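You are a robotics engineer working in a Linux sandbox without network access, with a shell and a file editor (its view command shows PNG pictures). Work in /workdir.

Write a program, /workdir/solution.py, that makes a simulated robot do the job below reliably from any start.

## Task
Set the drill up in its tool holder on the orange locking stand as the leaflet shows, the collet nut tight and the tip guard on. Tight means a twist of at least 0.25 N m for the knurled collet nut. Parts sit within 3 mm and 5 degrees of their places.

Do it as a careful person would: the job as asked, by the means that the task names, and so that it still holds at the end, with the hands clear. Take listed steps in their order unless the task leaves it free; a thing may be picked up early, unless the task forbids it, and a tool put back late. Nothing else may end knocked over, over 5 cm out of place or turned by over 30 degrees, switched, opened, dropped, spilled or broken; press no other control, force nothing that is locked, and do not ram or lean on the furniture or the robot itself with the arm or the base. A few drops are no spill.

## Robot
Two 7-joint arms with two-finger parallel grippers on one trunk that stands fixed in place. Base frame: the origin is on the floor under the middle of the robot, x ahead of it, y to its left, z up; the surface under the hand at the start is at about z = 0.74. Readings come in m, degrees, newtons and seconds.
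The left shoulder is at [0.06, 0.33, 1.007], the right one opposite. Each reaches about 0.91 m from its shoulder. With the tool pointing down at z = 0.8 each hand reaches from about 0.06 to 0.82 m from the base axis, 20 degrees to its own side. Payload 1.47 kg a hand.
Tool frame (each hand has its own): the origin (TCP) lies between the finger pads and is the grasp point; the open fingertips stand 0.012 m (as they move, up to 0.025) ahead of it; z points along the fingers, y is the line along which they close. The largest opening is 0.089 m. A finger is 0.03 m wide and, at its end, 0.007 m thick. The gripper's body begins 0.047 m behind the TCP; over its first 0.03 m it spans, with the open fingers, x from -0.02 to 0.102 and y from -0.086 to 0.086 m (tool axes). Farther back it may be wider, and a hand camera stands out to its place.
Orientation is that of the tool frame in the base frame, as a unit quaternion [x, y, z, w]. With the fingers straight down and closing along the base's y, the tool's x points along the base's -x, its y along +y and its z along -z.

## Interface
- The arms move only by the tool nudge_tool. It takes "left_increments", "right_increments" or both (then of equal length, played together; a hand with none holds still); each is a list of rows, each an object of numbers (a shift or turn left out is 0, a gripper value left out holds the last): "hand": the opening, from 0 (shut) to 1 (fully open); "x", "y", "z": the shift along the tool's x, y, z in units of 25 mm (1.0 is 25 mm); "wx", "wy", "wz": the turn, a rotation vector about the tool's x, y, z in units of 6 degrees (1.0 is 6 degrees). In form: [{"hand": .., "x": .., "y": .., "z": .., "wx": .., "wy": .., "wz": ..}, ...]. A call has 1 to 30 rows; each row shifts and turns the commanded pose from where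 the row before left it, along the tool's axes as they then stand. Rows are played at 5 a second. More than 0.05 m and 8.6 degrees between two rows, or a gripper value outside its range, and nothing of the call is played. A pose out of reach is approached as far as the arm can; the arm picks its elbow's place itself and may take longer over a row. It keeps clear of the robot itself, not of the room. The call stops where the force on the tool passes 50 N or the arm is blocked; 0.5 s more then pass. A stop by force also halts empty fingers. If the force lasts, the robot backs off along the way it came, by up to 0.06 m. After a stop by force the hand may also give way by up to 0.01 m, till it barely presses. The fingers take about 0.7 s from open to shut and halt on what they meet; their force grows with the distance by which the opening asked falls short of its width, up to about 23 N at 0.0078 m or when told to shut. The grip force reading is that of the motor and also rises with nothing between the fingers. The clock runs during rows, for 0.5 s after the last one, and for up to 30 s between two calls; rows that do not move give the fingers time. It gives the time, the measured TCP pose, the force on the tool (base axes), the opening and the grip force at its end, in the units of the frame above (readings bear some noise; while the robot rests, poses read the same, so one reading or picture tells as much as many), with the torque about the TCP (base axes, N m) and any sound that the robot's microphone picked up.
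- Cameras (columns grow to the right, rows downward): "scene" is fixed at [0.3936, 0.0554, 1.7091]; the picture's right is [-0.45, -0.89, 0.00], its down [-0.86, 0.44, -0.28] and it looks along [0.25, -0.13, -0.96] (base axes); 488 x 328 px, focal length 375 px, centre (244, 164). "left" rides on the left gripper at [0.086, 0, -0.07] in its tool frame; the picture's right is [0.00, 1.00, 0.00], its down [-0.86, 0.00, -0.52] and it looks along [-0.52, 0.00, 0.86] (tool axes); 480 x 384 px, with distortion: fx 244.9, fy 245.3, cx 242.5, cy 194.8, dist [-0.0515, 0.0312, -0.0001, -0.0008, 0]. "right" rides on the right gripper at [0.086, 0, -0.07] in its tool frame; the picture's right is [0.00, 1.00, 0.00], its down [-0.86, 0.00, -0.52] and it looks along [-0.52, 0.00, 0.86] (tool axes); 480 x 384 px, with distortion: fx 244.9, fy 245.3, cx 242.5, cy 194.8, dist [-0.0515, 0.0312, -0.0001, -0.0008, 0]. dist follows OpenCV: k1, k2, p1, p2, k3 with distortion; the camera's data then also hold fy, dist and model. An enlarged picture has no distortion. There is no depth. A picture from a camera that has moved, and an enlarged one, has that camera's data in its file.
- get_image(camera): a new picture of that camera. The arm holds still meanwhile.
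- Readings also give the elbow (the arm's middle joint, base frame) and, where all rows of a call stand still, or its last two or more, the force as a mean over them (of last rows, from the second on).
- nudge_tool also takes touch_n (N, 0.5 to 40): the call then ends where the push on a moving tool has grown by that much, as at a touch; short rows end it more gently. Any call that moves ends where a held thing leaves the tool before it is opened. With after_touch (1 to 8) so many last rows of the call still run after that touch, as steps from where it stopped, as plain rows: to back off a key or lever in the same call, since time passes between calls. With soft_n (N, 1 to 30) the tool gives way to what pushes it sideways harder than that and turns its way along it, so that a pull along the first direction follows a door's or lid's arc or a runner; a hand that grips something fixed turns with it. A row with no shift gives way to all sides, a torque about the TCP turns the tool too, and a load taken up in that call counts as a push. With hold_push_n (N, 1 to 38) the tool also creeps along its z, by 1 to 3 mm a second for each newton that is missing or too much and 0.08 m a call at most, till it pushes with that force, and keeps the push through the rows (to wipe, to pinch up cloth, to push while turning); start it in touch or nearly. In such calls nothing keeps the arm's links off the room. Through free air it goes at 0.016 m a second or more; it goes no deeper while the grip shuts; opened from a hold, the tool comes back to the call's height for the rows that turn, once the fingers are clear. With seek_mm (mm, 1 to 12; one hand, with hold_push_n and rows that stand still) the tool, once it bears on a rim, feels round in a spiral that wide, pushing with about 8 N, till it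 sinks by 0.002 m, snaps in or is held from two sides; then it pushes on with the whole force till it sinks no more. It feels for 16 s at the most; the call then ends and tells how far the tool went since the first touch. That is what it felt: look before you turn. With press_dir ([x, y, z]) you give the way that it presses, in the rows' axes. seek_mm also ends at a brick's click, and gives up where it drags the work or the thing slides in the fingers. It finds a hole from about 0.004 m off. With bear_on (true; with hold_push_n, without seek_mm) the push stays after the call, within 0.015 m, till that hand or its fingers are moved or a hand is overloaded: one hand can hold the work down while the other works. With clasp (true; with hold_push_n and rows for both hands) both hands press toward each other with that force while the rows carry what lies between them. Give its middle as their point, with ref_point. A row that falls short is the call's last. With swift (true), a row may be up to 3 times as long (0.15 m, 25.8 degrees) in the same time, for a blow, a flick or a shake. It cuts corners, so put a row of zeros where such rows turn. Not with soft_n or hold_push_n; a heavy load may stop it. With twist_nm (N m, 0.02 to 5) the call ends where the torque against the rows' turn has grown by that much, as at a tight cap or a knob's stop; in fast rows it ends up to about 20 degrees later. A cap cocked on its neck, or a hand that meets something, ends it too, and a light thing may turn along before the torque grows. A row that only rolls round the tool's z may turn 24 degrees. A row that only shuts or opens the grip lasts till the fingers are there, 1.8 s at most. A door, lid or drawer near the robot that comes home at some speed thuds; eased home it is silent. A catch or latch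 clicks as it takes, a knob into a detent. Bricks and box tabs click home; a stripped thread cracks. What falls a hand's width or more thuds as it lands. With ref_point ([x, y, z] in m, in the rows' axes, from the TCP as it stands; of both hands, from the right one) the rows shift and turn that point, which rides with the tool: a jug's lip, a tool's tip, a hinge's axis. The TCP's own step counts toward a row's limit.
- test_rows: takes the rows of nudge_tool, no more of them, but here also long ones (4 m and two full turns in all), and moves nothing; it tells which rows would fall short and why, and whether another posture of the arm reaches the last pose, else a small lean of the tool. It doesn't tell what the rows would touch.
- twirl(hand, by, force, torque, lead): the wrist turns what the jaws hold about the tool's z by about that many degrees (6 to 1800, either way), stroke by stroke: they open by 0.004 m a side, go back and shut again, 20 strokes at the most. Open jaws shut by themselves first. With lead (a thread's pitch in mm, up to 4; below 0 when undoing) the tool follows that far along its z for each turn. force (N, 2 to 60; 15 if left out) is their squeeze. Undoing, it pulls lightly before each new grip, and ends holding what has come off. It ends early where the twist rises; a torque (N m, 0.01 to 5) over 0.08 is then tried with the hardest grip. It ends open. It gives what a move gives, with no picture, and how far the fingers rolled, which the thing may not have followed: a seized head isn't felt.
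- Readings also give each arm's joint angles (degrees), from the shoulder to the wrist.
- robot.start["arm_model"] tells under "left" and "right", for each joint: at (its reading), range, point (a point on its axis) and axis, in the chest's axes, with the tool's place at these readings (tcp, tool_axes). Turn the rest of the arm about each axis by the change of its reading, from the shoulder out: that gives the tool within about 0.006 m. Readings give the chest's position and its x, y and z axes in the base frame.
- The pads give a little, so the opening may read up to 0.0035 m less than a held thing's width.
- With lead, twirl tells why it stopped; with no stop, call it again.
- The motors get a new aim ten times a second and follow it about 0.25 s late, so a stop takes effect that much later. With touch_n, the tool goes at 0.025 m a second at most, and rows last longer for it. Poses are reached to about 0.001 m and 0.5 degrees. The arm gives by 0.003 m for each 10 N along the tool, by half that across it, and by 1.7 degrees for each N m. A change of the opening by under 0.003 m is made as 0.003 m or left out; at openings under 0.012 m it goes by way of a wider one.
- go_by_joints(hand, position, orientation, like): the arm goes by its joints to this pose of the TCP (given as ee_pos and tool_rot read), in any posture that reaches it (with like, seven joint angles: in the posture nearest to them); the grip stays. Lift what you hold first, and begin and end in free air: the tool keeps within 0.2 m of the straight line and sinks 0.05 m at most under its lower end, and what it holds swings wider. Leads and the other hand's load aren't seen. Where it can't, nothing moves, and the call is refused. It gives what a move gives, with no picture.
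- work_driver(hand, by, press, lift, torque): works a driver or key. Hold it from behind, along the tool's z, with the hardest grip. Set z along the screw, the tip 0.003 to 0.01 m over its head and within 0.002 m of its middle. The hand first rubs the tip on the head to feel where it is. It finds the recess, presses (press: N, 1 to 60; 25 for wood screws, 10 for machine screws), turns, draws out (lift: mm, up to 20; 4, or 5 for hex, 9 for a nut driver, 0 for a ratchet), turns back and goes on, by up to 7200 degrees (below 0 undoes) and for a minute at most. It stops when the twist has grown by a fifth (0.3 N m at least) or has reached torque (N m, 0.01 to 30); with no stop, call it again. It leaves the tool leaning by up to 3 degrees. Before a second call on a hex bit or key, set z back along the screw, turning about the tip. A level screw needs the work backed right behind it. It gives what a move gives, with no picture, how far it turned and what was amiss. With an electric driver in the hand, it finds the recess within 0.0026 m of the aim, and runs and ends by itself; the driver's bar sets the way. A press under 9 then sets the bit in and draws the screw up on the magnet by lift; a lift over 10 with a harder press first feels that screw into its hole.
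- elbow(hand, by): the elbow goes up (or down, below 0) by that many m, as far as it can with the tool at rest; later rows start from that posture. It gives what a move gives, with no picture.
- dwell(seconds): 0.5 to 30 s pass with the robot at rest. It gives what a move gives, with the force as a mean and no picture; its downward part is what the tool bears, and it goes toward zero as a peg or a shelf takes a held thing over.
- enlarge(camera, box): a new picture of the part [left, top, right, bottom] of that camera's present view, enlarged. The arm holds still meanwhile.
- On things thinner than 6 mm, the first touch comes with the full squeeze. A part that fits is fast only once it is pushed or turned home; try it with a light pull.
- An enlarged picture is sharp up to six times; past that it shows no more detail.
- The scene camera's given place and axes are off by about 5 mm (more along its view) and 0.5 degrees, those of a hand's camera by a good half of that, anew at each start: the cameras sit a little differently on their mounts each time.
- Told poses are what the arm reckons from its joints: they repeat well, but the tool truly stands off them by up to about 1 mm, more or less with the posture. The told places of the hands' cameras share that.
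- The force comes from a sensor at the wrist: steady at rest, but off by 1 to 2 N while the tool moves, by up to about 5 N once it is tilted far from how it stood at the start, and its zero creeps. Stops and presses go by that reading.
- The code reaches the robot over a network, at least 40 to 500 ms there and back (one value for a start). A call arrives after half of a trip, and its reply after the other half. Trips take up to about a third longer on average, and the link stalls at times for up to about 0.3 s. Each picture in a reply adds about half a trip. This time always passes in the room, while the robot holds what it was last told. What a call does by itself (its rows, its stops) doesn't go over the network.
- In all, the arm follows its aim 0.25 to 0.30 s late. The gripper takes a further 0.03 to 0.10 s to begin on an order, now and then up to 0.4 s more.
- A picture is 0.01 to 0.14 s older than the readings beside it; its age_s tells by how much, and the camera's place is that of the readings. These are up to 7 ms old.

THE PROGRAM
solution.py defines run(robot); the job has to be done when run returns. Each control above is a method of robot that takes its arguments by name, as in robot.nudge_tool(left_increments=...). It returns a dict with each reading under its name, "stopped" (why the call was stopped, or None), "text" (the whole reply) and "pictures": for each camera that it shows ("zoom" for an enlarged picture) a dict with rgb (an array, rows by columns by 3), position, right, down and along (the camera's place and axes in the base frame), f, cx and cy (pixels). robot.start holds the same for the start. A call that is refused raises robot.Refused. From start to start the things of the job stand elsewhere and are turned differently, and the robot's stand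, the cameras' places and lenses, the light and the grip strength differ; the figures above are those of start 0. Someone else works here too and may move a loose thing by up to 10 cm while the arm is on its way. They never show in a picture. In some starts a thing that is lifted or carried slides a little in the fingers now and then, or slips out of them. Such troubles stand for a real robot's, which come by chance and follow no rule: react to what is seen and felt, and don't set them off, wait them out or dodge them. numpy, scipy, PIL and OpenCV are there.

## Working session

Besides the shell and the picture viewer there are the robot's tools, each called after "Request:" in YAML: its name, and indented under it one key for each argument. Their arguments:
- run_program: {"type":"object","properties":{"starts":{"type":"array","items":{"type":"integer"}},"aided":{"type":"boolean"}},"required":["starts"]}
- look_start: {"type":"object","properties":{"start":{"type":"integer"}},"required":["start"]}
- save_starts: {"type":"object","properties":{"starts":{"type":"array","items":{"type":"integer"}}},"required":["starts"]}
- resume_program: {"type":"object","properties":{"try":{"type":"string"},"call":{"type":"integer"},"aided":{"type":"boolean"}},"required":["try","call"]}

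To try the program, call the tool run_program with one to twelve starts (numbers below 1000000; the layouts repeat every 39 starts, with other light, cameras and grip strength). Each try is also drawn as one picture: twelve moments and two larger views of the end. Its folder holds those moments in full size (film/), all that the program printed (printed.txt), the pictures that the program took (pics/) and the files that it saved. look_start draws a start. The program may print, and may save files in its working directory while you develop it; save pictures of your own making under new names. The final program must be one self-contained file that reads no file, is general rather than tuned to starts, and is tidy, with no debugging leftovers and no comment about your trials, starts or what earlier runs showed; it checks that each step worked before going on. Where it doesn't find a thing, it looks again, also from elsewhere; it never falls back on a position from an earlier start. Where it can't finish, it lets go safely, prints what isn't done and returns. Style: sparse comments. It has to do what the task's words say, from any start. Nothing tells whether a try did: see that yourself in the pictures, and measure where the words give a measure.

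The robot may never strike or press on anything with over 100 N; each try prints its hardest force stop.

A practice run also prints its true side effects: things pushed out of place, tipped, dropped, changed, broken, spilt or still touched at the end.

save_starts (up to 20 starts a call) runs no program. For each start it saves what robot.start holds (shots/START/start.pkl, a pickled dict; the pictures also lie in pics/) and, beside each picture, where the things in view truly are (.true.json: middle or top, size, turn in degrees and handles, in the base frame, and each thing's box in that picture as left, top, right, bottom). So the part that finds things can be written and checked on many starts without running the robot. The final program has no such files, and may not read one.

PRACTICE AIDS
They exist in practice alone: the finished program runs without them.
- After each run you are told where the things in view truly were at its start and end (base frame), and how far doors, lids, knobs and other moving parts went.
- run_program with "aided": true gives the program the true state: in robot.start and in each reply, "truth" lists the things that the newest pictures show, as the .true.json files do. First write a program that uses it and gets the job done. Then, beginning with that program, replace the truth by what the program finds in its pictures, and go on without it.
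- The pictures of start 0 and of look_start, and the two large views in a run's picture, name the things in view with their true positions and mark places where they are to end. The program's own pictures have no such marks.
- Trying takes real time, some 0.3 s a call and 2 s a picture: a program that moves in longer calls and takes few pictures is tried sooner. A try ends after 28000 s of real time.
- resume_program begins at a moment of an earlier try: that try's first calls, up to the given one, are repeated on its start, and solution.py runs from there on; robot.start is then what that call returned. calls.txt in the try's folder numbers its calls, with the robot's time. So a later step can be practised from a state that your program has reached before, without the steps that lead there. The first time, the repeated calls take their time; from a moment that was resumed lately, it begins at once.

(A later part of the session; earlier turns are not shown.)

```bash
cd /workdir && cat src/d_arm.py src/e_plan.py
```

```text
# ---------------------------------------------------------------- the arms

FULL_OPENING = 88.8
DOWNWARD = turn(X, 180)
UPPER_ARM, FOREARM, WRIST = np.array([[52.5, 0, 293], [-77.5, 0, 342.5], [-76, 0, 246.8]])
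FLANGE = np.diag([-1.0, -1, 1])


def fingertip(opening):
    """How far the fingertips stand ahead of the TCP."""
    return np.sqrt(55 ** 2 - (opening / 2 - 9) ** 2) - 30


def pad_outlines(opening):
    phi = np.radians([0, 30, 60, 90])
    corner = np.c_[11.65 + 3 * np.cos(phi), 15.75 + 3 * np.sin(phi)]
    rim = np.vstack([corner, corner[::-1] * [-1, 1], -corner, corner[::-1] * [1, -1], corner[:1]])
    return Shape(marks=[[(x, side * opening / 2, fingertip(opening) - 18.75 + z) for x, z in rim] for side in (-1, 1)])


def fingers(opening):
    y, z = opening / 2 + 0.3, fingertip(opening)
    return Shape(boxes=mirrored(((-15.5, y, z - 39), (15.5, y + 7, z), DARK),
                                ((-8.5, y, z - 46), (8.5, y + 13.5, z - 9), DARK),
                                ((-15, y, z - 60), (15, y + 17, z - 40), DARK)))


@lru_cache(maxsize=64)
def hand_spheres(opening):
    """Rows of x, y, z, radius that fill the gripper and its camera, in the tool frame."""
    y, z = opening / 2, fingertip(opening)
    corner = [0] + [np.interp(opening, (12, 46, 89), values) for values in ((53, 66, 80), (-43, -46, -60))] + [10]
    side = np.vstack([lattice(steps(-11.7, 11.7, 4), [y + 3.5], [z - 3.3, z - 7.5], [3.5]),
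                      lattice([-12, 12], [y + 3.5], steps(z - 13, z - 36, 6), [3.5]),
                      lattice([-2.5, 2.5], [y + 7], steps(z - 15, z - 39, 6), [7]),
                      lattice([-8, 0, 8], [y + 9], [z - 46], [9]),
                      np.linspace([0, y + 14, z - 48, 10], corner, 4),
                      np.linspace(corner, [0, 45, -95, 12], 5)[1:],
                      lattice([-4, 14], [8, 24, 38], [-63], [19]),
                      [(0, 24, -95, 35), (0, 14, -125, 43)]])
    return np.vstack([side, side * [1, -1, 1, 1], [(-42, 0, -95, 23), (-42, 0, -110, 23), (94, 0, -82, 25)],
                      np.linspace([40, 0, -119, 11], [80, 0, -92, 11], 5),
                      lattice([0], [0], steps(-160, -280, 30), [46])])


def about_z(radians):
    c, s, zero = np.cos(radians), np.sin(radians), np.zeros_like(radians)
    return np.stack([c, -s, zero, s, c, zero, zero, zero, zero + 1], -1).reshape(np.shape(radians) + (3, 3))


def about_y(radians):
    c, s, zero = np.cos(radians), np.sin(radians), np.zeros_like(radians)
    return np.stack([c, zero, s, zero, zero + 1, zero, -s, zero, c], -1).reshape(np.shape(radians) + (3, 3))


class Kinematics:
    def __init__(self, hand, start):
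        self.side = 1 if hand == "left" else -1
        self.shoulder = 1000 * np.array(start["chest position"]) + (60, 330 * self.side, 0)
        self.signs = np.array([-self.side, 1] * 3 + [-self.side])
        self.limits = np.array([(-175, 175), (-116, 118), (-175, 175), (35, 181), (-175, 175), (-95, 178), (-175, 175)])

    def forward(self, joints):
        """Tool poses for rows of joint angles, and spheres that fill the links."""
        q = np.radians(np.atleast_2d(joints) * self.signs).T
        upper = about_z(q[0]) @ about_y(q[1]) @ about_z(q[2])
        lower = upper @ about_y(q[3])
        last = lower @ about_z(q[4]) @ about_y(q[5])
        elbow = self.shoulder + upper @ UPPER_ARM
        wrist = elbow + lower @ FOREARM
        tools = shift(wrist + last @ WRIST)
        tools[:, :3, :3] = last @ about_z(q[6]) @ FLANGE
        links = np.concatenate([np.linspace(elbow, wrist, 8), [(self.shoulder + elbow) / 2]]).swapaxes(0, 1)
        return tools, np.concatenate([links, np.full(links.shape[:2] + (1,), 62)], -1)

    def postures(self, tool):
        """All postures that reach a tool pose, swept over the last joint, and their elbows' heights."""
        q7 = np.radians(np.arange(-168, 169, 1.5))
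        last = tool[:3, :3] @ FLANGE @ about_z(-q7)
        reach = tool[:3, 3] - last @ WRIST - self.shoulder
        a, b = np.linalg.norm(UPPER_ARM), np.linalg.norm(FOREARM)
        bend = (np.sum(reach ** 2, 1) - a * a - b * b) / (2 * a * b)
        q4 = np.arccos(bend.clip(-1, 1)) + np.arctan2(*UPPER_ARM[::2]) - np.arctan2(*FOREARM[::2])
        inner, outer = about_y(-q4) @ UPPER_ARM + FOREARM, np.einsum("nji,nj->ni", last, reach)
        valid = (abs(bend) < 1) & (abs(outer[:, 1]) < abs(inner[:, 0]))
        q7, q4, last, inner, outer = (np.concatenate([v[valid]] * 4) for v in (q7, q4, last, inner, outer))
        q5, half = np.arcsin(-outer[:, 1] / inner[:, 0]), valid.sum()
        q5[2 * half:] = np.pi - q5[2 * half:]
        q6 = np.arctan2(inner[:, 0] * np.cos(q5), inner[:, 2]) - np.arctan2(outer[:, 0], outer[:, 2])
        upper = last @ about_y(-q6) @ about_z(-q5) @ about_y(-q4)
        k = np.repeat([1, -1, 1, -1], half)
        q1, q3 = np.arctan2(k * upper[:, 1, 2], k * upper[:, 0, 2]), np.arctan2(k * upper[:, 2, 1], -k * upper[:, 2, 0])
        q = np.degrees(np.c_[q1, k * np.arccos(upper[:, 2, 2].clip(-1, 1)), q3, q4, q5, q6, q7]) * self.signs
        q = (q + 180) % 360 - 180
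        free = ((q > self.limits[:, 0] + 5) & (q < self.limits[:, 1] - 5)).all(1)
        return q[free], (upper @ UPPER_ARM)[free, 2]

    def easiest(self, tool, like=None):
        """The most relaxed posture for a tool pose and its cost, with the way there from the posture like."""
        q, height = self.postures(tool)
        if not len(q):
            return None, np.inf
        strain = (((q[:, 2] / 70) ** 2 + (q[:, 4] / 120) ** 2 + (q[:, 0] / 150) ** 2 + (q[:, 6] / 150) ** 2
                   + (np.maximum(0, abs(q[:, 6]) - 140) / 20) ** 2 + (np.maximum(0, 60 - q[:, 3]) / 15) ** 2)
                  + (300 - height) / 300 + 0.5 * (q[:, 5] < 0))
        strain += max(0, 350 - tool[0, 3]) * max(0, 100 - tool[1, 3] * self.side) / 5000
        if like is not None:
            strain += np.linalg.norm((q - like) / ([100] * 6 + [300]), axis=1)
        return q[np.argmin(strain)], strain.min()

    def nearest(self, tool, like, within=45):
        q, _ = self.postures(tool)
        if not len(q):
            return None
        q = q[np.argmin(np.sum((q - like) ** 2, 1))]
        return q if np.abs(q - like).max() < within else None


class Trouble(Exception):
    """A step did not go as planned."""


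class Dropped(Trouble):
    pass


class Arm:
    """One arm with its gripper and camera, and what it holds."""

    def __init__(self, robot, hand, readings):
        self.robot, self.hand, self.readings = robot, hand, readings
        self.kinematics = Kinematics(hand, robot.start)
        self.lens = carry(inverse(self.pose), 1000 * np.array(robot.start["pictures"][hand]["position"]))
        self.camera = robot.start["pictures"][hand]
        self.camera_axes = self.pose[:3, :3].T @ np.c_[self.camera["right"], self.camera["down"], self.camera["along"]]
        self.tint = None
        self.part, self.held = None, None
        self.aimed = None   # where the last move was to end, unless it was stopped

    def read(self, name):
        return np.array(self.readings[f"{self.hand}_{name}"], float)

    @property
    def pose(self):
        pose = shift(1000 * self.read("ee_pos"))
        pose[:3, :3] = Rotation.from_quat(self.read("tool_rot")).as_matrix()
        return pose

    @property
    def joints(self):
        return self.read("joint angles")

    @property
    def opening(self):
        return 1000 * float(self.read("grip_width"))

    @property
    def load(self):
        return Thing(self.part.shape, self.pose @ self.held)

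    def call(self, control, **arguments):
        reply = getattr(self.robot, control)(**arguments)
        self.readings.update(reply)
        if reply["stopped"]:
            self.aimed = None
        if self.part and (self.opening < self.part.width / 2 or "left the tool" in (reply["stopped"] or "")):
            part, self.part = self.part, None
            raise Dropped(f"the {part.name} left the fingers")
        return reply

    def nudge(self, rows, **options):
        return self.call("nudge_tool", **{f"{self.hand}_increments": rows}, **options)

    def grip(self, opening):
        if opening == 0 or abs(opening - self.opening) > 1:
            self.nudge([{"hand": min(1.0, opening / FULL_OPENING)}])

    def line(self, goal, pace=20, **options):
        """Moves the tool straight to a pose; tells why it stopped short, if it did."""
        on_course = self.aimed is not None and self.miss(self.aimed) < 3
        offset = inverse(halfway(self.aimed, self.pose) if on_course else self.pose) @ goal
        twist = Rotation.from_matrix(offset[:3, :3]).as_rotvec(degrees=True)
        count = min(30, 1 + int(max(np.linalg.norm(offset[:3, 3]) / pace, np.linalg.norm(twist) / 5)))
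        axes = Rotation.from_rotvec(np.arange(count)[:, None] * twist / count, degrees=True)
        rows = [dict(zip(("x", "y", "z", "wx", "wy", "wz"), map(float, [*move, *(twist / count / 6)])))
                for move in axes.inv().apply(offset[:3, 3] / count / 25)]
        self.aimed = goal
        return self.nudge(rows, **options)["stopped"]

    def miss(self, goal):
        return np.linalg.norm(goal[:3, 3] - self.pose[:3, 3]) + 0.87 * rotation_between(goal, self.pose)

    def reach(self, goal, pace=20, tolerance=4, **options):
        for _ in range(4):
            stopped = self.line(goal, pace, **options)
            if stopped:
                raise Trouble(f"the {self.hand} hand was stopped: {stopped}")
            if self.miss(goal) < tolerance:
                return
        if self.miss(goal) > max(tolerance, 2.5):
            raise Trouble(f"the {self.hand} hand fell short")

    def go(self, joints, stride=50):
        """Follows the straight line between two postures, in pieces so that it is kept closely."""
        pieces = 1 + int(np.max(np.abs(joints - self.joints) / [1, 1, 1, 1, 1.4, 1.4, 2.4]) / stride)
        postures = np.linspace(self.joints, joints, pieces + 1)[1:]
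        for posture, tool in zip(postures, self.kinematics.forward(postures)[0]):
            self.aimed = None
            try:
                reply = self.call("go_by_joints", hand=self.hand, position=(tool[:3, 3] / 1000).tolist(),
                                  orientation=Rotation.from_matrix(tool[:3, :3]).as_quat().tolist(),
                                  like=posture.tolist())
            except self.robot.Refused:
                if stride > 10:
                    self.go(posture, 10)
                else:
                    self.reach(tool, tolerance=15, touch_n=6)
                continue
            if reply["stopped"]:
                raise Trouble(f"the {self.hand} arm was stopped: {reply['stopped']}")

    def picture(self, boxes):
        self.call("dwell", seconds=0.5)
        return mosaic([self.robot.enlarge(camera=self.hand, box=[float(b) for b in box])["pictures"]["zoom"]
                       for box in boxes])

    def view(self, picture):
        camera = shift(carry(self.pose, self.lens))
        axes = np.c_[picture["right"], picture["down"], picture["along"]]
        camera[:3, :3] = Rotation.from_matrix(axes).as_matrix()
        return View(picture, camera, self.tint, [Thing(fingers(self.opening), self.pose)])

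    def look_at(self, points, margin=15):
        """An enlarged view that takes in the points."""
        local = (carry(inverse(self.pose), points) - self.lens) @ self.camera_axes
        depth = np.maximum(local[:, 2:], 20)
        pixels = (self.camera["cx"], self.camera["cy"]) + self.camera["f"] * local[:, :2] / depth
        size = np.array(self.camera["rgb"].shape[1::-1], float)
        low, high = np.clip([pixels.min(0), pixels.max(0)], 0, size)
        half = size / 2 * np.clip(np.max((high - low + 2 * margin * self.camera["f"] / depth.mean()) / size), 1 / 6, 1)
        middle = np.clip((low + high) / 2, half, size - half)
        return self.view(self.picture([[*(middle - half), *(middle + half)]]))

    def look_round(self):
        """A sharp view of all before the hand. The first one, with the open fingers in it, calibrates the camera."""
        picture = self.picture([[80 + 155 * i, 4 + 122 * j, 245 + 155 * i, 136 + 122 * j]
                                for j in range(3) for i in range(2)])
        if self.tint is None:
            self.tint = table_tint(picture["rgb"])
            self.calibrate(self.view(picture))
        return self.view(picture)

    def calibrate(self, view):
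        """Corrects the camera's place on its mount from where it shows the pads."""
        def fitted(offset):
            motion, matched = fit_edges([pads.moved(shift(offset))], [view], list(map(slide, axes)), [3, 3, 4])
            return offset + motion[:3, 3], matched

        pads, axes, view.blockers = Thing(pad_outlines(self.opening), self.pose), view.pose[:3, :3].T, []
        offset, matched = surest(map(fitted, lattice([-6, 0, 6], [-6, 0, 6], [-8, 0, 8]) @ axes))
        if matched > PLAIN:
            self.lens = self.lens - offset @ self.pose[:3, :3]

# ---------------------------------------------------------------- planning

BACK_OFF = 60
SPINS = turn(Z, np.arange(0, 360, 10))


@dataclass
class Grasp:
    cost: float
    tool: np.ndarray   # in the part's frame


@dataclass
class Place:
    poses: np.ndarray   # of the part
    rise: float         # how far above them the hand must be able to start
    fall: float = 0     # how far above them it may let go
    costs: np.ndarray = 0

    def turned(self, spin):
        return Place(self.poses @ spin, self.rise, self.fall, self.costs)


@dataclass
class Station:
    """Where a hand takes or leaves a part."""
    cost: float
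    tool: np.ndarray
    joints: np.ndarray
    opening: float
    fall: float = 0


def pinched(part, held):
    """The heights along the part's axis that lie between the pads."""
    heights = steps(*part.band, 0.5)
    x, _, z = (carry(held, heights[:, None] * Z) - fingertip(part.width) * Z).T
    return heights[(abs(x) < 13) & (z < -1) & (z > -35)]


@lru_cache(maxsize=None)
def grasps(part):
    """Ways of holding a part across its axis, the surest first."""
    low, high = part.band
    leans = {sign * lean for lean in (0, 8, 16, 25, 35, 45, 60, 70, 80, 90, 105, 120, 135) for sign in (1, -1)}
    found = []
    for lean, height, (bite, aside) in itertools.product(sorted(leans), np.arange(low + 2, high + 8, 3 + high // 60),
                                                         ((8, 0), (8, 7), (4, 0), (14, 0))):
        if abs(lean) < 45 and bite != 8 or abs(lean) in (0, 70, 80, 90, 105) and aside:
            continue
        pads = shift(height * Z) @ turn(Y, -lean) @ DOWNWARD @ shift([np.sign(lean) * aside, 0, bite])
        tool = pads @ shift(-fingertip(part.width) * Z)
        touching = pinched(part, inverse(tool))
        if len(touching) < 8:
            continue
        cost = 0.35 * max(0, min(high - low - 3, 22) - np.ptp(touching)) + aside / 10 + (bite < 8) * 2
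        if part.shape is HOLDER:
            cost += abs(lean - 75) / 25 + touching.min() / 3 + 3 * (35 < lean < 55)
        else:
            cost += abs(lean) / 20 + abs(touching.mean() - part.shape.middle[2]) / 15
        found.append(Grasp(cost + 5 * (lean < -30), tool))
    return sorted(found, key=lambda grasp: grasp.cost)


def room(tools, spheres, things, floor=1.5):
    """The least gap between the things and the spheres at each tool pose; -1 where they come too low."""
    centres = carry(tools, spheres[:, :3])
    gaps = np.full(centres.shape[:-2], -1.0)
    high = (centres[..., 2] - spheres[:, 3]).min(-1) > TABLE + floor
    gaps[high] = (clearance(centres[high], things) - spheres[:, 3]).min(-1)
    return gaps


def crowding(gap):
    return np.where(gap > 0.7, 40 / (1 + np.clip(gap, 0.7, 10)) ** 2 - 40 / 121, np.inf)


def body(arm, joints, opening):
    """Spheres of an arm with its hand and load, for rows of joint angles."""
    tools, links = arm.kinematics.forward(joints)
    spheres = hand_spheres(opening)
    if arm.part:
        skin = carry(arm.held, arm.part.shape.skin(7)[0])
        spheres = np.vstack([spheres, np.c_[skin, np.ones(len(skin))]])
    radii = np.broadcast_to(spheres[:, 3:], (len(tools), len(spheres), 1))
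    return np.concatenate([np.concatenate([carry(tools, spheres[:, :3]), radii], -1), links], 1)


def body_gap(spheres, things, other=None):
    """The least gap of such spheres from the things, the table and another arm's spheres."""
    gaps = np.minimum(clearance(spheres[..., :3], things, 80), spheres[..., 2] - TABLE) - spheres[..., 3]
    gaps = gaps.min(-1)
    if other is not None:
        ours, theirs = spheres[:, spheres[0, :, 3] > 8, None], other[other[:, 3] > 8]
        apart = np.linalg.norm(ours[..., :3] - theirs[:, :3], axis=-1) - ours[..., 3] - theirs[:, 3]
        gaps = np.minimum(gaps, apart.min((1, 2)) - 10)
    return gaps


def stations(starts, part, place, held, others, bound=60):
    """The best way to take or leave a part, held thus, at a place, for each arm from its posture in starts."""
    tools = place.poses @ inverse(held)
    usable = (tools[:, 2, 2] < 0.05) & (place.costs < bound)
    tools, extras = tools[usable], np.broadcast_to(place.costs, usable.shape)[usable]
    options = []
    for fall in steps(0, place.fall, 3) if len(tools) else ():
        raised = shift(fall * Z) @ tools
        free = crowding(room(raised, hand_spheres(part.width), others)) + extras < bound
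        raised = raised[free]
        lifts = shift(np.array([0, 12, 30, 55])[:, None, None] * Z)
        shut = room(lifts @ raised, hand_spheres(part.width), others).min(0)
        retreat = shift(-np.array([0, 8, 20, 38, BACK_OFF])[:, None, None] * Z)
        for opening in (part.width + 12, part.width + 6) if len(raised) else ():
            spheres = hand_spheres(opening)
            own = clearance(carry(retreat[:, 0], spheres[:, :3]), [Thing(part.shape, held)]) - spheres[:, 3]
            gaps = np.minimum(room(raised @ retreat, spheres, others).min(0), shut)
            costs = crowding(gaps) + crowding(own.min()) + extras[free] + fall / 8
            options += [(cost, tool, opening, fall) for cost, tool in zip(costs, raised) if cost < bound]
    options.sort(key=lambda option: option[0])
    best = {}
    for arm, like in starts.items():
        limit, tried = bound, set()
        for cost, tool, opening, fall in options:
            if cost >= limit:
                break
            if tool[:3, :3].tobytes() in tried:
                continue
            tried.add(tool[:3, :3].tobytes())
            joints, strain = arm.kinematics.easiest(tool, like)
            if cost + strain < limit and all(arm.kinematics.nearest(pose, joints) is not None
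                                             for pose in (shift(place.rise * Z) @ tool, tool @ shift(-BACK_OFF * Z))):
                if body_gap(arm.kinematics.forward(joints)[1], others)[0] > 10:
                    limit, best[arm] = cost + strain, Station(cost + strain, tool, joints, opening, fall)
    return best


@dataclass
class Plan:
    cost: float
    arm: Arm
    grasp: Grasp
    pick: Station


def plan_move(arms, part, choices, thing, goal, others, banned):
    """The best way for one hand to take the part and bring it to the goal."""
    best = None
    groups = SPINS[:, None] if part.shape is HOLDER else [SPINS]
    for grasp in choices:
        held = inverse(grasp.tool)
        for spins in groups:
            bound = (best.cost if best else 60) - grasp.cost - 1
            if bound < 1:
                return best
            poses = thing.pose @ spins
            for tool in banned:
                poses = poses[angle((poses @ grasp.tool)[:, :3, 1:3].swapaxes(1, 2), tool[:3, 1:3].T).max(1) > 12]
            picks = stations({arm: arm.joints for arm in arms}, part, Place(poses, 40), held, others, bound)
            if not picks:
                continue
            bound += 1 - min(pick.cost for pick in picks.values())
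            starts = {arm: pick.joints for arm, pick in picks.items()}
            for arm, place in stations(starts, part, goal.turned(spins[0]), held, others, bound).items():
                cost = grasp.cost + picks[arm].cost + place.cost
                if best is None or cost < best.cost:
                    best = Plan(cost, arm, grasp, picks[arm])
    return best


def route(arm, goal, things, other, homes):
    """Postures that lead to the goal posture clear of everything; None if there are none."""
    def above(joints, height):
        tool = arm.kinematics.forward(joints)[0][0]
        inward = unit((arm.kinematics.shoulder - tool[:3, 3]) * [1, 1, 0])
        ups = (arm.kinematics.nearest(shift(height * (Z + share * inward)) @ tool, joints, 60) for share in (0, 0.5, 1))
        return [up for up in ups if up is not None][:1]

    def gap(first, last):
        postures = np.linspace(first, last, 3 + int(np.abs(last - first).max() / 2))
        gaps = body_gap(body(arm, postures, arm.opening), things, other)
        return gaps.min() - min(25, gaps[0] - 1.5, gaps[-1] - 1.5)

    start, ways = arm.joints, []
    for middle in [[]] + [[home] for home in homes]:
        for first, last in ((0, 0), (0, 90), (90, 0), (90, 90), (180, 180)):
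            way = (above(start, first) if first else []) + middle + (above(goal, last) if last else []) + [goal]
            ways.append((min(map(gap, [start] + way, way)), way))
            if ways[-1][0] >= 0:
                return way
    slack, way = max(ways, key=lambda option: option[0])
    return way if slack > -12 else None
```

```bash
cd /workdir && sed -n 1,290p src/f_job.py
```

```text
# ---------------------------------------------------------------- the job

ON_TABLE = shift(TABLE * Z)
FIXTURES = {"leaflet": (LEAFLET, ON_TABLE @ turn(Y, 27), range(-45, 46, 5)),
            "orange stand": (STAND, ON_TABLE, range(0, 180, 15)),
            "blue stand": (OTHER_STAND, ON_TABLE, range(0, 180, 30)),
            "drill rack": (RACK, ON_TABLE, range(0, 360, 15))}
LOOKOUTS = ((600, 190, 1220, 25), (470, 130, 1200, 20), (620, 360, 1200, 25), (400, 330, 1150, 10))


def centred(held, grip):
    """A part's pose in the tool frame once the pads have squared it up."""
    axis = held[:3, 2]
    pivot = held[:3, 3] + axis * (axis @ (grip - held[:3, 3]))
    squared = turn_about(pivot, unit(np.cross(Y, axis)), np.degrees(np.arcsin(axis[1])))
    return shift(-pivot * Y) @ squared @ held


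class Job:
    def __init__(self, robot):
        self.robot = robot
        readings = dict(robot.start)
        self.arms = [Arm(robot, hand, readings) for hand in HANDS]
        self.things = {}   # fixtures and loose parts, by name
        self.seated = {}   # height over the table of each part that is in place
        self.banned = []   # grasps that failed
        self.doubts = []   # places where a close look did not bear a find out

    # ---- what is where

    def seat(self, height):
        return self.things["orange stand"].pose @ shift(height * Z)

    def assembly(self, without=None):
        return [Thing(part.shape, self.seat(height)) for part, height in self.seated.items() if part is not without]

    def top(self, without=None):
        return max([77] + [height + part.shape.high[2] for part, height in self.seated.items() if part is not without])

    def others(self, *names):
        return [thing for name, thing in self.things.items() if name not in names] + self.assembly()

    def loose(self):
        return [part for part in PARTS if part not in self.seated and all(arm.part is not part for arm in self.arms)]

    def find(self, name, shape, ways, views, least):
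        others, best = self.others(name), (least, None)
        for rest, spins in ways:
            for view in views:
                thing, sureness = search(shape, rest, spins, view, others, self.doubts)
                if sureness > best[0]:
                    best = sureness, thing
            if best[0] > 1.3 * SURE:
                break
            best = best[0] * (1.15 if best[1] else 1), best[1]
        if best[1]:
            self.things[name] = lengthwise(best[1], views) if shape is LEAFLET else best[1]

    def recheck(self, name, views):
        """Corrects a known thing's place from the views; tells whether it is there, None if they don't show."""
        thing, others = self.things[name], self.others(name)
        visible, view = max(((colour_match(thing, view, others)[1], view) for view in views), key=lambda v: v[0])
        if visible > 0.15:
            found, sureness = refine(thing, view, others, 7, may_turn=name not in FIXTURES)
            if sureness > 0.8 * SURE * min(1.0, visible / 0.6) ** 0.5:
                distance = np.linalg.norm(view.eye - found.middle)
                if distance < 330 and visible > 0.4 or np.linalg.norm(found.middle - thing.middle) > distance / 80:
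                    self.things[name] = found
                return True
        return False if visible > 0.7 else None

    def missing(self):
        return [name for name in [*FIXTURES, *(part.name for part in self.loose())] if name not in self.things]

    def study(self, views, least):
        for name, (shape, rest, spins) in FIXTURES.items():
            if name not in self.things:
                self.find(name, shape, [(rest, spins)], views, 0 if shape in (LEAFLET, RACK) else least)
        for part in sorted(self.loose(), key=lambda part: -part.shape.radius):
            if part.name not in self.things and part.shape is DRILL and "drill rack" in self.things:
                self.things[part.name] = Thing(DRILL, self.things["drill rack"].pose @ shift(4 * Z))
                if not self.recheck(part.name, views):
                    self.things.pop(part.name, None)
            if part.name not in self.things:
                self.find(part.name, part.shape, rests(part.shape), views, least)
        for view in views:
            view.fields.clear()

    def lookout(self, arm, x, y, z, lean):
        tool = turn(Y, -lean) @ DOWNWARD
        return shift((x, y * arm.kinematics.side, z) - carry(tool, arm.lens)) @ tool

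    def survey(self):
        """Looks the table over from above, from further places for as long as something is missing."""
        views = []
        for spot in LOOKOUTS:
            for arm in sorted(self.arms, key=lambda arm: arm.pose[1, 3] * arm.kinematics.side):
                self.travel(arm, self.lookout(arm, *spot))
                arm.grip(FULL_OPENING)
            views += [arm.look_round() for arm in self.arms]
            if spot is LOOKOUTS[0]:
                self.things.pop("leaflet", None)
            for name in list(self.things):
                if self.recheck(name, views[-2:]) is False and name not in FIXTURES:
                    del self.things[name]
            self.study(views[-2:], SURE)
            if not self.missing():
                return
        self.study(views, 0)

    # ---- getting about

    def parking(self, arm):
        return shift([350, 430 * arm.kinematics.side, 1070]) @ DOWNWARD

    def travel(self, arm, tool, like=None):
        if arm.miss(tool) < 3:
            return
        joints = arm.kinematics.easiest(tool)[0] if like is None else arm.kinematics.nearest(tool, like, 90)
        if joints is None:
            raise Trouble(f"the {arm.hand} arm cannot reach its goal")
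        other = next(a for a in self.arms if a is not arm)
        homes = [arm.kinematics.easiest(pose)[0] for pose in (self.lookout(arm, *LOOKOUTS[1]), self.parking(arm))]
        way = route(arm, joints, self.others(), body(other, other.joints, other.opening)[0], homes)
        if way is None:
            raise Trouble(f"the {arm.hand} arm has no free way")
        for posture in way:
            arm.go(posture)

    def make_way_for(self, arm):
        for other in self.arms:
            if other is not arm:
                self.travel(other, self.parking(other))

    def lift(self, arm, heights=(110, 70, 40, 20)):
        for height in heights:
            if arm.kinematics.nearest(shift(height * Z) @ arm.pose, arm.joints) is not None:
                arm.reach(shift(height * Z) @ arm.pose, pace=12, tolerance=15)
                return

    def let_go(self, arm, opening):
        arm.part = None
        arm.grip(opening)
        arm.reach(arm.pose @ shift(-BACK_OFF * Z), pace=10, tolerance=15)

    # ---- taking a part

    def plan(self, part, goal, old=None):
        thing, others = self.things[part.name], self.others(part.name)
        if old:
            plan = plan_move([old.arm], part, [old.grasp], thing, goal, others, self.banned)
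            if plan and plan.cost < old.cost + 1.5:
                return plan
        return plan_move(self.arms, part, grasps(part), thing, goal, others, self.banned)

    def look_closely(self, arm, part):
        """Measures the part and its neighbours from nearby; tells whether all was where expected."""
        guess, known = self.things[part.name], len(self.things)
        corners = carry(guess.pose, guess.shape.corners)
        view = arm.look_at(corners, margin=35)
        for name, thing in list(self.things.items()):
            if name not in (part.name, "leaflet") and clearance(corners, [thing]).min() < 50:
                if self.recheck(name, [view]) is False and name not in FIXTURES and bare_table(thing, view):
                    del self.things[name]
        self.things[part.name], sureness = examine(guess, view, self.others(part.name))
        if sureness < 0.9 * SURE:
            del self.things[part.name]
            self.doubts.append(guess.middle)
        if len(self.things) < known:
            self.survey()
            return False
        return True

    def take(self, part, goal):
        """Picks the part up in a way that lets it be put at the goal; None if there is no such way."""
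        plan, seen = None, False
        for _ in range(5):
            if part.name not in self.things:
                raise Trouble(f"the {part.name} is not to be seen")
            plan = self.plan(part, goal, plan)
            if plan is None:
                return None
            arm, pick = plan.arm, plan.pick
            hover = pick.tool @ shift(-BACK_OFF * Z)
            if seen and arm.miss(hover) < 25 and np.abs(arm.joints - pick.joints).max() < 60:
                break
            self.make_way_for(arm)
            self.banned.append(pick.tool)
            self.travel(arm, hover, pick.joints)
            self.banned.pop()
            arm.grip(pick.opening)
            seen = self.look_closely(arm, part)
        else:
            raise Trouble(f"the {part.name} could not be made out")
        self.banned.append(pick.tool)
        arm.grip(pick.opening)
        arm.reach(hover, tolerance=1.5)
        arm.reach(pick.tool @ shift(-20 * Z), pace=10, tolerance=1.3, touch_n=4)
        if not arm.line(pick.tool, pace=5, touch_n=4) and arm.miss(pick.tool) > 1.3:
            arm.line(pick.tool, pace=5, touch_n=4)
        if arm.miss(pick.tool) > 4:
            self.let_go(arm, pick.opening)
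            raise Trouble(f"the fingers do not get round the {part.name}")
        arm.grip(0)
        if not -5 < arm.opening - part.width < 2.5:
            opening = arm.opening
            self.let_go(arm, pick.opening)
            raise Trouble(f"the fingers shut to {opening:.0f} mm on the {part.name}")
        self.banned.pop()
        held = inverse(arm.pose) @ self.things.pop(part.name).pose
        arm.part, arm.held = part, centred(held, (fingertip(part.width) - 10) * Z)
        self.lift(arm)
        return arm

    # ---- putting it down

    def measure_load(self, arm, view):
        """Finds how the part now sits between the pads, where it may have slid or swung."""
        tool, load, others = arm.pose, arm.load, self.others()
        across = tool[:3, 1]
        down = unit(-Z + across * across[2])
        heights = pinched(arm.part, arm.held)
        grip = carry(load.pose, np.mean(heights if len(heights) else arm.part.band) * Z)
        motions = [slide(down), slide(np.cross(down, across)), swing(grip, across)]

        def fitted(swung, spans, sigmas):
            start = load.moved(turn_about(grip, across, swung))
            motion, edges = fit_edges([start], [view], motions, spans, others, sigmas)
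            return start.moved(motion), (edges + 2 * sureness_of(start.moved(motion), edges, view, others)) / 3

        heavy = load.shape is HOLDER
        best = fitted(0, [10, 2, 6 * heavy], [3, 0.3, 1 if heavy else 0.2])
        if heavy or best[1] < SURE:
            other = surest(fitted(swung, [12, 5, 6], [4, 1, 3]) for swung in steps(-60, 60, 10))
            best = other if other[1] > best[1] * (1.1 if heavy else 1.5) else best
        if best[1] < DOUBTFUL:
            raise Trouble(f"the {arm.part.name} is not seen in the fingers")
        arm.held = inverse(tool) @ best[0].pose

    def measure_stand(self, view, covers, without=None):
        """Centres the stand on what the view shows of it and the parts in it; gives its pose as the camera sees it."""
        stand, top = self.things["orange stand"], self.seat(self.top(without))[:3, 3]
        others = [thing for thing in self.things.values() if thing is not stand] + covers
        motions = [slide(X), slide(Y), swing(top, Z), swing(top, X), swing(top, Y)]
        motion, matched = fit_edges([*self.assembly(without)[::-1], stand], [view], motions, [7, 7, 0, 0, 0], others,
                                    sigmas=[9, 9, 0.1, 0.1, 0.1])
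        if matched < DOUBTFUL or colour_match(stand, view, [])[1] < 0.3:
            return stand.pose
        seen = motion @ stand.pose
        stand.pose = shift((carry(motion, top) - top) * [1, 1, 0]) @ stand.pose
        return seen

    def station(self, arm, place):
        return stations({arm: arm.joints}, arm.part, place, arm.held, self.others()).get(arm)

    def approach(self, arm, place):
        """Brings the held part over the place; gives the station there."""
        station = self.station(arm, place)
        if station is None:
            raise Trouble(f"the {arm.part.name} cannot be put down the way it is held")
        self.travel(arm, shift((place.rise - station.fall) * Z) @ station.tool, station.joints)
        return station

    def free_spots(self, part):
        """The two clearest spots of the table in front of the robot, as x, y, 0."""
        spots = lattice(steps(400, 520, 30), steps(-300, 300, 40), [0])
        gaps = clearance(spots + (TABLE + 10) * Z, self.others(part.name), 140)
        return spots[np.argsort(np.abs(spots[:, 1]) / 20 - gaps)[:2]]

    def free_place(self, part):
        """Poses for a part on the free spots, its usual way of lying preferred."""
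        spots, ways = shift(self.free_spots(part))[:, None, None], [rest for rest, _ in rests(part.shape)[:2]]
        poses = [(spots @ SPINS[::4, None] @ rest @ SPINS[::3 if rest[2, 2] < 0.99 else 36]).reshape(-1, 4, 4)
                 for rest in ways]
        return Place(np.vstack(poses), 50, 3, np.repeat(10 * np.arange(len(poses)), list(map(len, poses))))

    def set_down(self, arm, place):
        station = self.approach(arm, place)
        lowest = shift(-station.fall * Z) @ station.tool
        arm.line(shift(-6 * Z) @ lowest, pace=2.5, touch_n=3.5)
        self.things[arm.part.name] = Thing(arm.part.shape, lowest @ arm.held)
        self.let_go(arm, station.opening)

    def unload(self, arm):
        """Puts the held part on a free spot: properly if the grip allows it, else by touch with the fingers down."""
        part, place = arm.part, self.free_place(arm.part)
        if self.station(arm, place):
            return self.set_down(arm, place)
        spot = shift(self.free_spots(part)[0] + (TABLE + fingertip(part.width)) * Z) @ DOWNWARD
        self.travel(arm, shift(130 * Z) @ spot)
```

```bash
cd /workdir && sed -n 290,540p src/f_job.py; cat dbg.py; cat t_srch.py; cat bench.py
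```

```text
        self.travel(arm, shift(130 * Z) @ spot)
        arm.line(spot, pace=5, touch_n=3.5)
        self.let_go(arm, part.width + 12)

    def goal(self, part):
        """Where the part belongs. The holder may also be left on top of the keys, to be turned home from there."""
        seat, rise = self.seat(part.seat), self.top() - part.seat - part.shape.low[2] + 25
        if part.shape is not HOLDER:
            return Place(seat @ SPINS, rise, part.fall)
        poses = np.vstack([seat @ turn(Z, [0, 180]), seat @ shift(KEY_HEIGHT * Z) @ SPINS[1::2]])
        return Place(poses, rise, costs=12 * (np.arange(len(poses)) > 1))

    def aim(self, arm):
        """Measures the held part and the stand in one view."""
        part = arm.part
        corners = np.vstack([carry(arm.load.pose, part.shape.corners), carry(self.seat(part.seat), part.shape.corners),
                             carry(self.seat(77), lattice([-34, 34], [-34, 34], [0]))])
        view = arm.look_at(corners, margin=8)
        self.measure_load(arm, view)
        self.measure_stand(view, [arm.load])

    def line_up(self, arm, station, height):
        """Brings the part to that height right over its seat; gives the tool pose that seats it.

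        Gives None if the part has turned so far in the fingers that the station no longer serves.
        """
        seated = inverse(self.seat(0)) @ shift(-station.fall * Z) @ station.tool @ arm.held
        for looks in range(3):
            self.aim(arm)
            tool = self.seat(0) @ seated @ inverse(arm.held)
            if rotation_between(tool, station.tool) > 8:
                return None
            if looks and arm.miss(shift(height * Z) @ tool) < 1.3:
                break
            arm.reach(shift(height * Z) @ tool, pace=5, tolerance=0.9, touch_n=5)
        return tool

    def insert(self, arm):
        part, goal = arm.part, self.goal(arm.part)
        mouth, tries = goal.rise - 25, 0
        for _ in range(4):
            station = self.approach(arm, goal)
            tool = self.line_up(arm, station, mouth + 5)
            if tool is None:
                continue
            station = self.station(arm, Place((tool @ arm.held)[None], 0, part.fall)) or station
            if self.lower(arm, tool, mouth, station.fall, feel=tries > 0):
                return self.let_go(arm, station.opening)
            arm.reach(shift((mouth + 12) * Z) @ tool, pace=5)
            tries += 1
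        raise Trouble(f"the {part.name} does not go in")

    def lower(self, arm, tool, mouth, fall, feel):
        """Lowers the held part by touch; tells whether it is in far enough to be let go."""
        def left():
            return arm.pose[2, 3] - tool[2, 3] - fall

        part, end = arm.part, fall or -4
        for height in steps(mouth - 4, end, 22):
            if arm.line(shift(height * Z) @ tool, pace=2.5, touch_n=part.push):
                break
        if part.shape is HOLDER:
            return left() < 40
        if left() > 2.5 and feel:
            arm.nudge([{}], hold_push_n=part.push + 2, seek_mm=3, press_dir=(-arm.pose[2, :3]).tolist())
        return left() < 2.5

    # ---- checking and tightening

    def look_at_stand(self, arm, part):
        """A view of the stand with the part's place in it, and the stand's pose as this view has it."""
        expected = Thing(part.shape, self.seat(self.seated.get(part, part.seat)))
        corners = [carry(expected.pose, part.shape.corners), carry(self.seat(77), STAND.corners * [1, 0.6, 0])]
        view = arm.look_at(np.vstack(corners), margin=15)
        return view, self.measure_stand(view, [expected], without=part)

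    def height_of(self, arm, part):
        """Looks from the side how high the part sits on the stand's axis; None if it is not seen there."""
        def effort(tool):
            return arm.kinematics.easiest(tool, arm.joints)[1] + rotation_between(tool, arm.pose) / 100

        above = self.seat(max(self.top(), part.seat + part.shape.high[2]) + 75)
        spots = above @ SPINS[::3, None] @ shift([(-20, -110, 0), (-20, 110, 0)]) @ DOWNWARD
        self.travel(arm, min(spots.reshape(-1, 4, 4), key=effort))
        view, stand = self.look_at_stand(arm, part)
        others = [Thing(STAND, stand)] + self.assembly(part)
        best = 0.5 if part.shape is COLLET else DOUBTFUL, None   # the holder's bare nose looks much like the collet
        for height in steps(part.seat - NUT_TRAVEL, self.top(part) - part.shape.low[2], 8):
            thing = Thing(part.shape, stand @ shift(height * Z))
            foot = carry(thing.pose, part.shape.low[2] / 3 * Z)
            motions = [slide(stand[:3, 2]), swing(foot, X), swing(foot, Y)]
            motion, edges = fit_edges([thing], [view], motions, [5, 6, 6], others, [10, 3, 3])
            sureness = sureness_of(thing.moved(motion), edges, view, others)
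            if sureness > best[0]:
                best = sureness, (inverse(stand) @ motion @ thing.pose)[2, 3]
        return best[1]

    def check(self, arm, part):
        """Books the part as seated if it is seen so, or as loose if it is stuck higher up."""
        height = self.height_of(arm, part)
        if height is None:
            return
        if height < part.seat + 3:
            self.seated[part] = part.seat
        elif part.shape is HOLDER and abs(height - part.seat - KEY_HEIGHT) < 4:
            self.seated[part] = part.seat + KEY_HEIGHT
        else:
            self.things[part.name] = Thing(part.shape, self.seat(height))

    def install(self, part):
        arm = self.take(part, self.goal(part))
        if arm is None:
            return self.rearrange(part)
        self.insert(arm)
        self.check(arm, part)
        if part not in self.seated:
            raise Trouble(f"the {part.name} is not in its place")

    def rearrange(self, part):
        """Moves a part that cannot go straight to its place to a clear spot, turned the right way if possible."""
        place = self.free_place(part)
        arm = self.take(part, place)
        if arm is None:
            self.doubts.append(self.things.pop(part.name).middle)
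            raise Trouble(f"the {part.name} cannot be grasped where it is")
        self.set_down(arm, place)

    def straddle(self, part, depth):
        """Puts open fingers round a part in the stand from above, with their tips at that height along it."""
        held = inverse(shift((depth + fingertip(part.width)) * Z) @ DOWNWARD)
        others = [thing for thing in self.others() if thing.shape is not part.shape]
        place = Place(self.seat(self.seated[part]) @ SPINS, BACK_OFF)
        options = stations({arm: arm.joints for arm in self.arms}, part, place, held, others)
        if not options:
            raise Trouble(f"no hand can reach the {part.name} from above")
        arm = min(options, key=lambda arm: options[arm].cost)
        tool = options[arm].tool
        self.make_way_for(arm)
        self.travel(arm, shift(BACK_OFF * Z) @ tool, options[arm].joints)
        arm.grip(part.width + 14)
        self.look_at_stand(arm, part)
        tool[:2, 3] = self.seat(0)[:2, 3]
        arm.reach(shift(20 * Z) @ tool, pace=10, tolerance=1.3, touch_n=4)
        arm.reach(tool, pace=5, tolerance=1, touch_n=4)
        return arm

    def turn_home(self, holder):
        """Turns the holder on top of the keys, pressing lightly, till its slots sink over them."""
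        arm = self.straddle(holder, 25)
        start, way = arm.pose, 1
        for _ in range(4):
            arm.reach(start, tolerance=1.5)
            arm.grip(0)
            if arm.nudge([{"wz": 0.6 * way}] * 30, hold_push_n=5, twist_nm=0.25)["stopped"]:
                way = -way
            sunk = start[2, 3] - arm.pose[2, 3]
            arm.grip(holder.width + 14)
            if sunk > 4:
                break
        self.let_go(arm, holder.width + 14)
        self.check(arm, holder)

    def tighten(self, nut):
        arm = self.straddle(nut, 5)
        for _ in range(5):
            reply = arm.call("twirl", hand=arm.hand, by=1800, force=15, torque=NUT_TORQUE, lead=NUT_LEAD)
            tight = "rose to the torque" in reply["text"]
            if tight or reply["stopped"]:
                break
        self.let_go(arm, nut.width + 20)
        self.lift(arm, (30,))
        height = self.height_of(arm, nut)
        self.seated[nut] = height or self.seated[nut]
        if not tight or height is None or abs(height - nut.seat + NUT_TRAVEL) > 3:
            raise Trouble("the nut is not tight")
        self.seated[nut] = nut.seat - NUT_TRAVEL

    def recover(self):
        """Gets the hands free and clear, and looks again."""
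        for arm in self.arms:
            if arm.part:
                if arm.load.middle[2] < TABLE + self.top() + 80:
                    self.lift(arm)
                self.unload(arm)
            elif room(arm.pose, hand_spheres(arm.opening), self.others()) < 12:
                arm.reach(arm.pose @ shift(-40 * Z), pace=10, tolerance=15)
        part = next(iter(self.loose()), None)
        if part and part.name not in self.things and "orange stand" in self.things:
            arm = min(self.arms, key=lambda arm: np.linalg.norm(arm.pose[:3, 3] - self.seat(200)[:3, 3]))
            self.make_way_for(arm)
            self.check(arm, part)
        if self.missing():
            self.survey()

    def persist(self, step, done):
        """Repeats a step till it is done. A part that slips out costs little of the patience."""
        patience, troubled = 6, False
        while patience > 0:
            try:
                if troubled:
                    troubled = False
                    self.recover()
                if not done():
                    step()
                if done():
                    return True
                patience -= 0.5
            except (Trouble, self.robot.Refused) as trouble:
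                print(f"{trouble}; trying again")
                patience, troubled = patience - (0.4 if isinstance(trouble, Dropped) else 1), True
        return False

    def work(self):
        """Does the steps in the leaflet's order; gives those that are not done."""
        tasks = [("find the stand", self.survey, lambda: "orange stand" in self.things)]
        for part in PARTS:
            tasks.append((f"fit the {part.name}", lambda p=part: self.install(p), lambda p=part: p in self.seated))
            if part.shape is HOLDER:
                tasks.append(("turn the holder onto the keys", lambda p=part: self.turn_home(p),
                              lambda p=part: self.seated[p] == p.seat))
            if part.shape is NUT:
                tasks.append(("tighten the nut", lambda p=part: self.tighten(p),
                              lambda p=part: self.seated[p] == p.seat - NUT_TRAVEL))
        for index, (_, step, done) in enumerate(tasks):
            self.banned, self.doubts = [], []
            if not self.persist(step, done):
                return [name for name, _, _ in tasks[index:]]
        return []

    def finish(self):
        for arm in self.arms:
            try:
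                if arm.part:
                    self.recover()
                self.travel(arm, self.parking(arm))
            except (Trouble, self.robot.Refused) as trouble:
                print(trouble)


def run(robot):
    job = Job(robot)
    undone = job.work()
    job.finish()
    print("Not done: " + ", ".join(undone) if undone else "The drill is set up.")
# ---- development logging
import pickle, sys, time, traceback
np.set_printoptions(precision=1, suppress=True, linewidth=200)
_L = open("log.txt", "w"); _S = dict(n=0, calls=0, job=None, truth=[], t0=time.time(), clock=0)
_NAMES = {v: k for k, v in list(globals().items()) if isinstance(v, Shape)}
def _log(*a):
    print(f"[{_S['calls']} t{_S['clock']:.0f}]", *a, file=_L, flush=True)
def _stack():
    return ">".join(f.name for f in traceback.extract_stack() if hasattr(Job, f.name) and f.name not in ("work", "persist"))
class _Spy:
    def __init__(s, r):
        s._r = r; s.start = r.start; s.Refused = r.Refused
        if "left" not in r.start.get("pictures", {}):
            s.start = dict(r.start, pictures={c: r.get_image(camera=c)["pictures"][c] for c in ("left", "right", "scene")})
    def __getattr__(s, name):
        def f(**kw):
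            _S["calls"] += 1
            try: r = getattr(s._r, name)(**kw)
            except s._r.Refused as e:
                _log("REFUSED", name, e); raise
            _S["clock"] = r.get("clock", _S["clock"])
            if r.get("truth"): _S["truth"] = r["truth"]
            h = kw.get("hand") or ("left" if "left_increments" in kw else "right" if "right_increments" in kw else None)
            if h:
                extra = {k: v for k, v in r.items() if not k.startswith(("left", "right", "chest")) and k not in ("text", "pictures", "stopped", "truth", "clock") and "allow a turn" not in k}
                _log(" ", name[:5], h[0], np.array(r[h + "_ee_pos"]) * 1e3, "F", r[h + "_contact_force"], "w%.1f" % (r[h + "_grip_width"] * 1e3),
                     {k: v for k, v in kw.items() if k in ("touch_n", "seek_mm", "twist_nm")} or "", r["stopped"] or "", extra or "")
                if r["stopped"] and "as much as was asked" not in r["stopped"]: _log("TEXT", r["text"][:300].replace("\n", " | "))
            return r
        return f
_view0 = Arm.view
def _view(self, picture):
    v = _view0(self, picture); job = _S["job"]; _S["n"] += 1; v.n = _S["n"]
    pic = dict(picture, rgb=np.clip(picture["rgb"] * min(1, 255 / picture["rgb"].max()) + .5, 0, 255).astype("u1"))
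    pickle.dump(dict(pic=pic, cam=v.pose, tint=self.tint, tool=self.pose, opening=self.opening, hand=self.hand, stack=_stack(), truth=_S["truth"],
                     things={k: (_NAMES[t.shape], t.pose) for k, t in job.things.items()}, seated={_NAMES[p.shape]: h for p, h in job.seated.items()},
                     held=(_NAMES[self.part.shape], self.held) if self.part else None), open(f"v{v.n:03d}.pkl", "wb"))
    _log(f"VIEW {v.n}", _stack(), self.hand, "lens", self.lens)
    return v
Arm.view = _view
def _true(shape):
    key = {"HOLDER": "holder", "RING": "ring", "COLLET": "collet", "DRILL": "bit", "NUT": "nut", "GUARD": "guard"}.get(_NAMES.get(shape))
    return next((t for t in _S["truth"] if key and t["name"].endswith(key)), None)
def _err(th):
    t = _true(th.shape)
    return "" if not t else f"TRUTH err {th.middle - np.array(t['centre']) * 1e3} tilt {t['tilt']} est {angle(th.pose[:3, 2], Z):.1f}"
def _show(th): return f"{_NAMES.get(th.shape)} {th.middle} ax {np.round(th.pose[:3, 2] * 100).astype(int)} {_err(th)}"
_ex0 = examine
def examine(guess, view, others):
    t = time.time(); th, q = _ex0(guess, view, others)
    _log("EXAMINE", view.n, _show(th), "d", th.middle - guess.middle, "%.0fdeg" % rotation_between(th.pose, guess.pose), "q%.2f %.0fs" % (q, time.time() - t))
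    return th, q
def _wrap(name):
    f0 = getattr(Job, name)
    def f(self, *a, **k):
        t = time.time()
        before = a[0].held if name == "measure_load" else self.things["orange stand"].pose if name == "measure_stand" else None
        r = f0(self, *a, **k)
        if name == "plan":
            if r is None: _log("PLAN none", a[0].name, "%.1fs" % (time.time() - t))
            else:
                H = r.grasp.tool; T = r.pick.tool
                _log("PLAN", a[0].name, r.arm.hand, "cost %.1f/%.1f/%.1f" % (r.cost, r.grasp.cost, r.pick.cost), "lean %.0f" % (angle(H[:3, 2], -Z) * np.sign(H[2, 0])), "tip", carry(H, fingertip(a[0].width) * Z), "tilt %.0f" % angle(T[:3, 2], -Z), "open", r.pick.opening, "%.1fs" % (time.time() - t))
        elif name == "find":
            th = self.things.get(a[0]); _log("FIND", a[0], th and _show(th), "%.1fs" % (time.time() - t))
        elif name == "station": _log("STATION", *(("cost %.1f" % r.cost, r.tool[:3, 3], "fall", r.fall, r.joints.round()) if r else ("none",)))
        elif name == "measure_load": _log("LOAD", _show(a[0].load), "d", (a[0].held - before)[:3, 3], "%.1fdeg" % rotation_between(before, a[0].held))
        elif name == "measure_stand": _log("STAND", self.things["orange stand"].pose[:2, 3], "d", (self.things["orange stand"].pose - before)[:2, 3])
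        elif name == "recheck":
            if r is False: _log("RECHECK failed", a[0])
        else: _log(name.upper(), r)
        return r
    setattr(Job, name, f)
for _n in ("plan", "find", "station", "height_of", "lower", "measure_load", "measure_stand", "recheck"): _wrap(_n)
_init0 = Trouble.__init__
def _tinit(self, msg):
    _init0(self, msg); _log("TROUBLE", _stack(), msg)
Trouble.__init__ = _tinit
def run(robot):
    job = _S["job"] = Job(_Spy(robot))
    try:
        undone = job.work(); job.finish()
    except Exception:
        _log(traceback.format_exc()); raise
    print("Not done: " + ", ".join(undone) if undone else "The drill is set up.", "real %.0f s" % (time.time() - _S["t0"]))
from bench import *
res={}
runs=[r for r in RUNS if r[:3] in sys.argv[2:]]
for run,n,kind,v,d,here in cases(runs[int(sys.argv[1])::2],10):
    if kind!='survey': continue
    th0=initial(run)
    if d['seated'] or any(tr(d,k) and k not in here for k in KEY): continue
    for k in ('holder','collet','nut','guard','ring'):
        t=th0[k];others=[x for j,x in th0.items() if j!=k and (j not in KEY or j=='bit' or x.shape.radius>t.shape.radius)]
        vis=colour_match(t,v,[x for j,x in th0.items() if j!=k])[1];t0=time.time()
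        if vis>0.6:
            r=search(t.shape,*rests(t.shape)[0],v,others);ok=r[0] is not None and np.linalg.norm(r[0].middle-t.middle)<8
            res.setdefault((k,'true'),[]).append((r[1]*ok,time.time()-t0))
            if r[1]*ok<SURE: print(run,n,k,'vis %.2f'%vis,ok,'%.2f'%r[1],flush=True)
        elif vis<0.02 and k in ('holder','collet','nut') and n<5:
            r=surest(search(t.shape,a,b,v,others) for a,b in rests(t.shape))
            res.setdefault((k,'false'),[]).append((r[1],time.time()-t0))
            if r[0]: print(run,n,k,'FALSE',r[0].middle.round(),'%.2f'%r[1],flush=True)
for k,r in sorted(res.items()):
    r=np.array(r);print(k,len(r),'q',np.percentile(r[:,0],[0,10,50,100]).round(2),'time',np.percentile(r[:,1],[50,100]).round(1))
from vw import *
import sol,re
KEY={'holder':HOLDER,'ring':RING,'collet':COLLET,'bit':DRILL,'guard':GUARD,'nut':NUT}
def initial(run):
    n=int(run.split('start')[1])%39
    th=truth(n)
    for k in range(5,12):
        try: l=load(f'runs/{run}/v{k:03d}.pkl')['things'].get('leaflet')
        except FileNotFoundError: break
        if l: th['leaflet']=Thing(LEAFLET,l[1]);break
    return th
def cases(runs,maxn=60):
    """(run,n,view,data,things truly there,key) for loose parts still at their first place"""
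    for run in runs:
        th0=initial(run)
        for f in sorted(glob.glob(f'runs/{run}/v*.pkl'))[:maxn]:
            n=int(f[-7:-4])
            if n in (1,3): continue
            d=load(f);kind=d['stack'].split('>')[-1]
            if kind not in ('survey','look_closely'): continue
            v,th,d=getview(run,n)
            here={k:t for k,t in th0.items() if k not in KEY}
            here.update({k:th[k] for k in d['seated']})
            for k in KEY:
                T=tr(d,k)
                if T and np.linalg.norm(np.array(T['centre'])*1e3-th0[k].middle)<3: here[k]=th0[k]
            yield run,n,kind,v,d,here
RUNS=[r[5:] for p in ('012','014','017') for r in sorted(glob.glob(f'runs/{p}_*'))]
if __name__=='__main__':
    rows=[];half=int(sys.argv[1])
    for run,n,kind,v,d,here in cases(RUNS[half::2],24):
        for k in KEY:
            if k not in here: continue
            t=here[k];others=[x for j,x in here.items() if j!=k]
            if colour_match(t,v,others)[1]<0.6: continue
            if kind!='survey' and np.linalg.norm(t.middle-v.eye)>260: continue
            mot=[slide(X),slide(Y)]+([swing(t.middle,Z)] if k=='holder' else [])
            m,e=fit_edges([t],[v],mot,[7,7,4][:len(mot)],others);g=t.moved(m);c,vis=colour_match(g,v,others)
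            rows.append((k,kind,run,n,e,c,vis,blending(g,v),backed(g,v,others),fit_loose(t,v,others,mot,[7,7,4][:len(mot)])[1],np.linalg.norm(g.middle-t.middle),g.pose))
    pickle.dump(rows,open(f'v/bench{half}.pkl','wb'))
```

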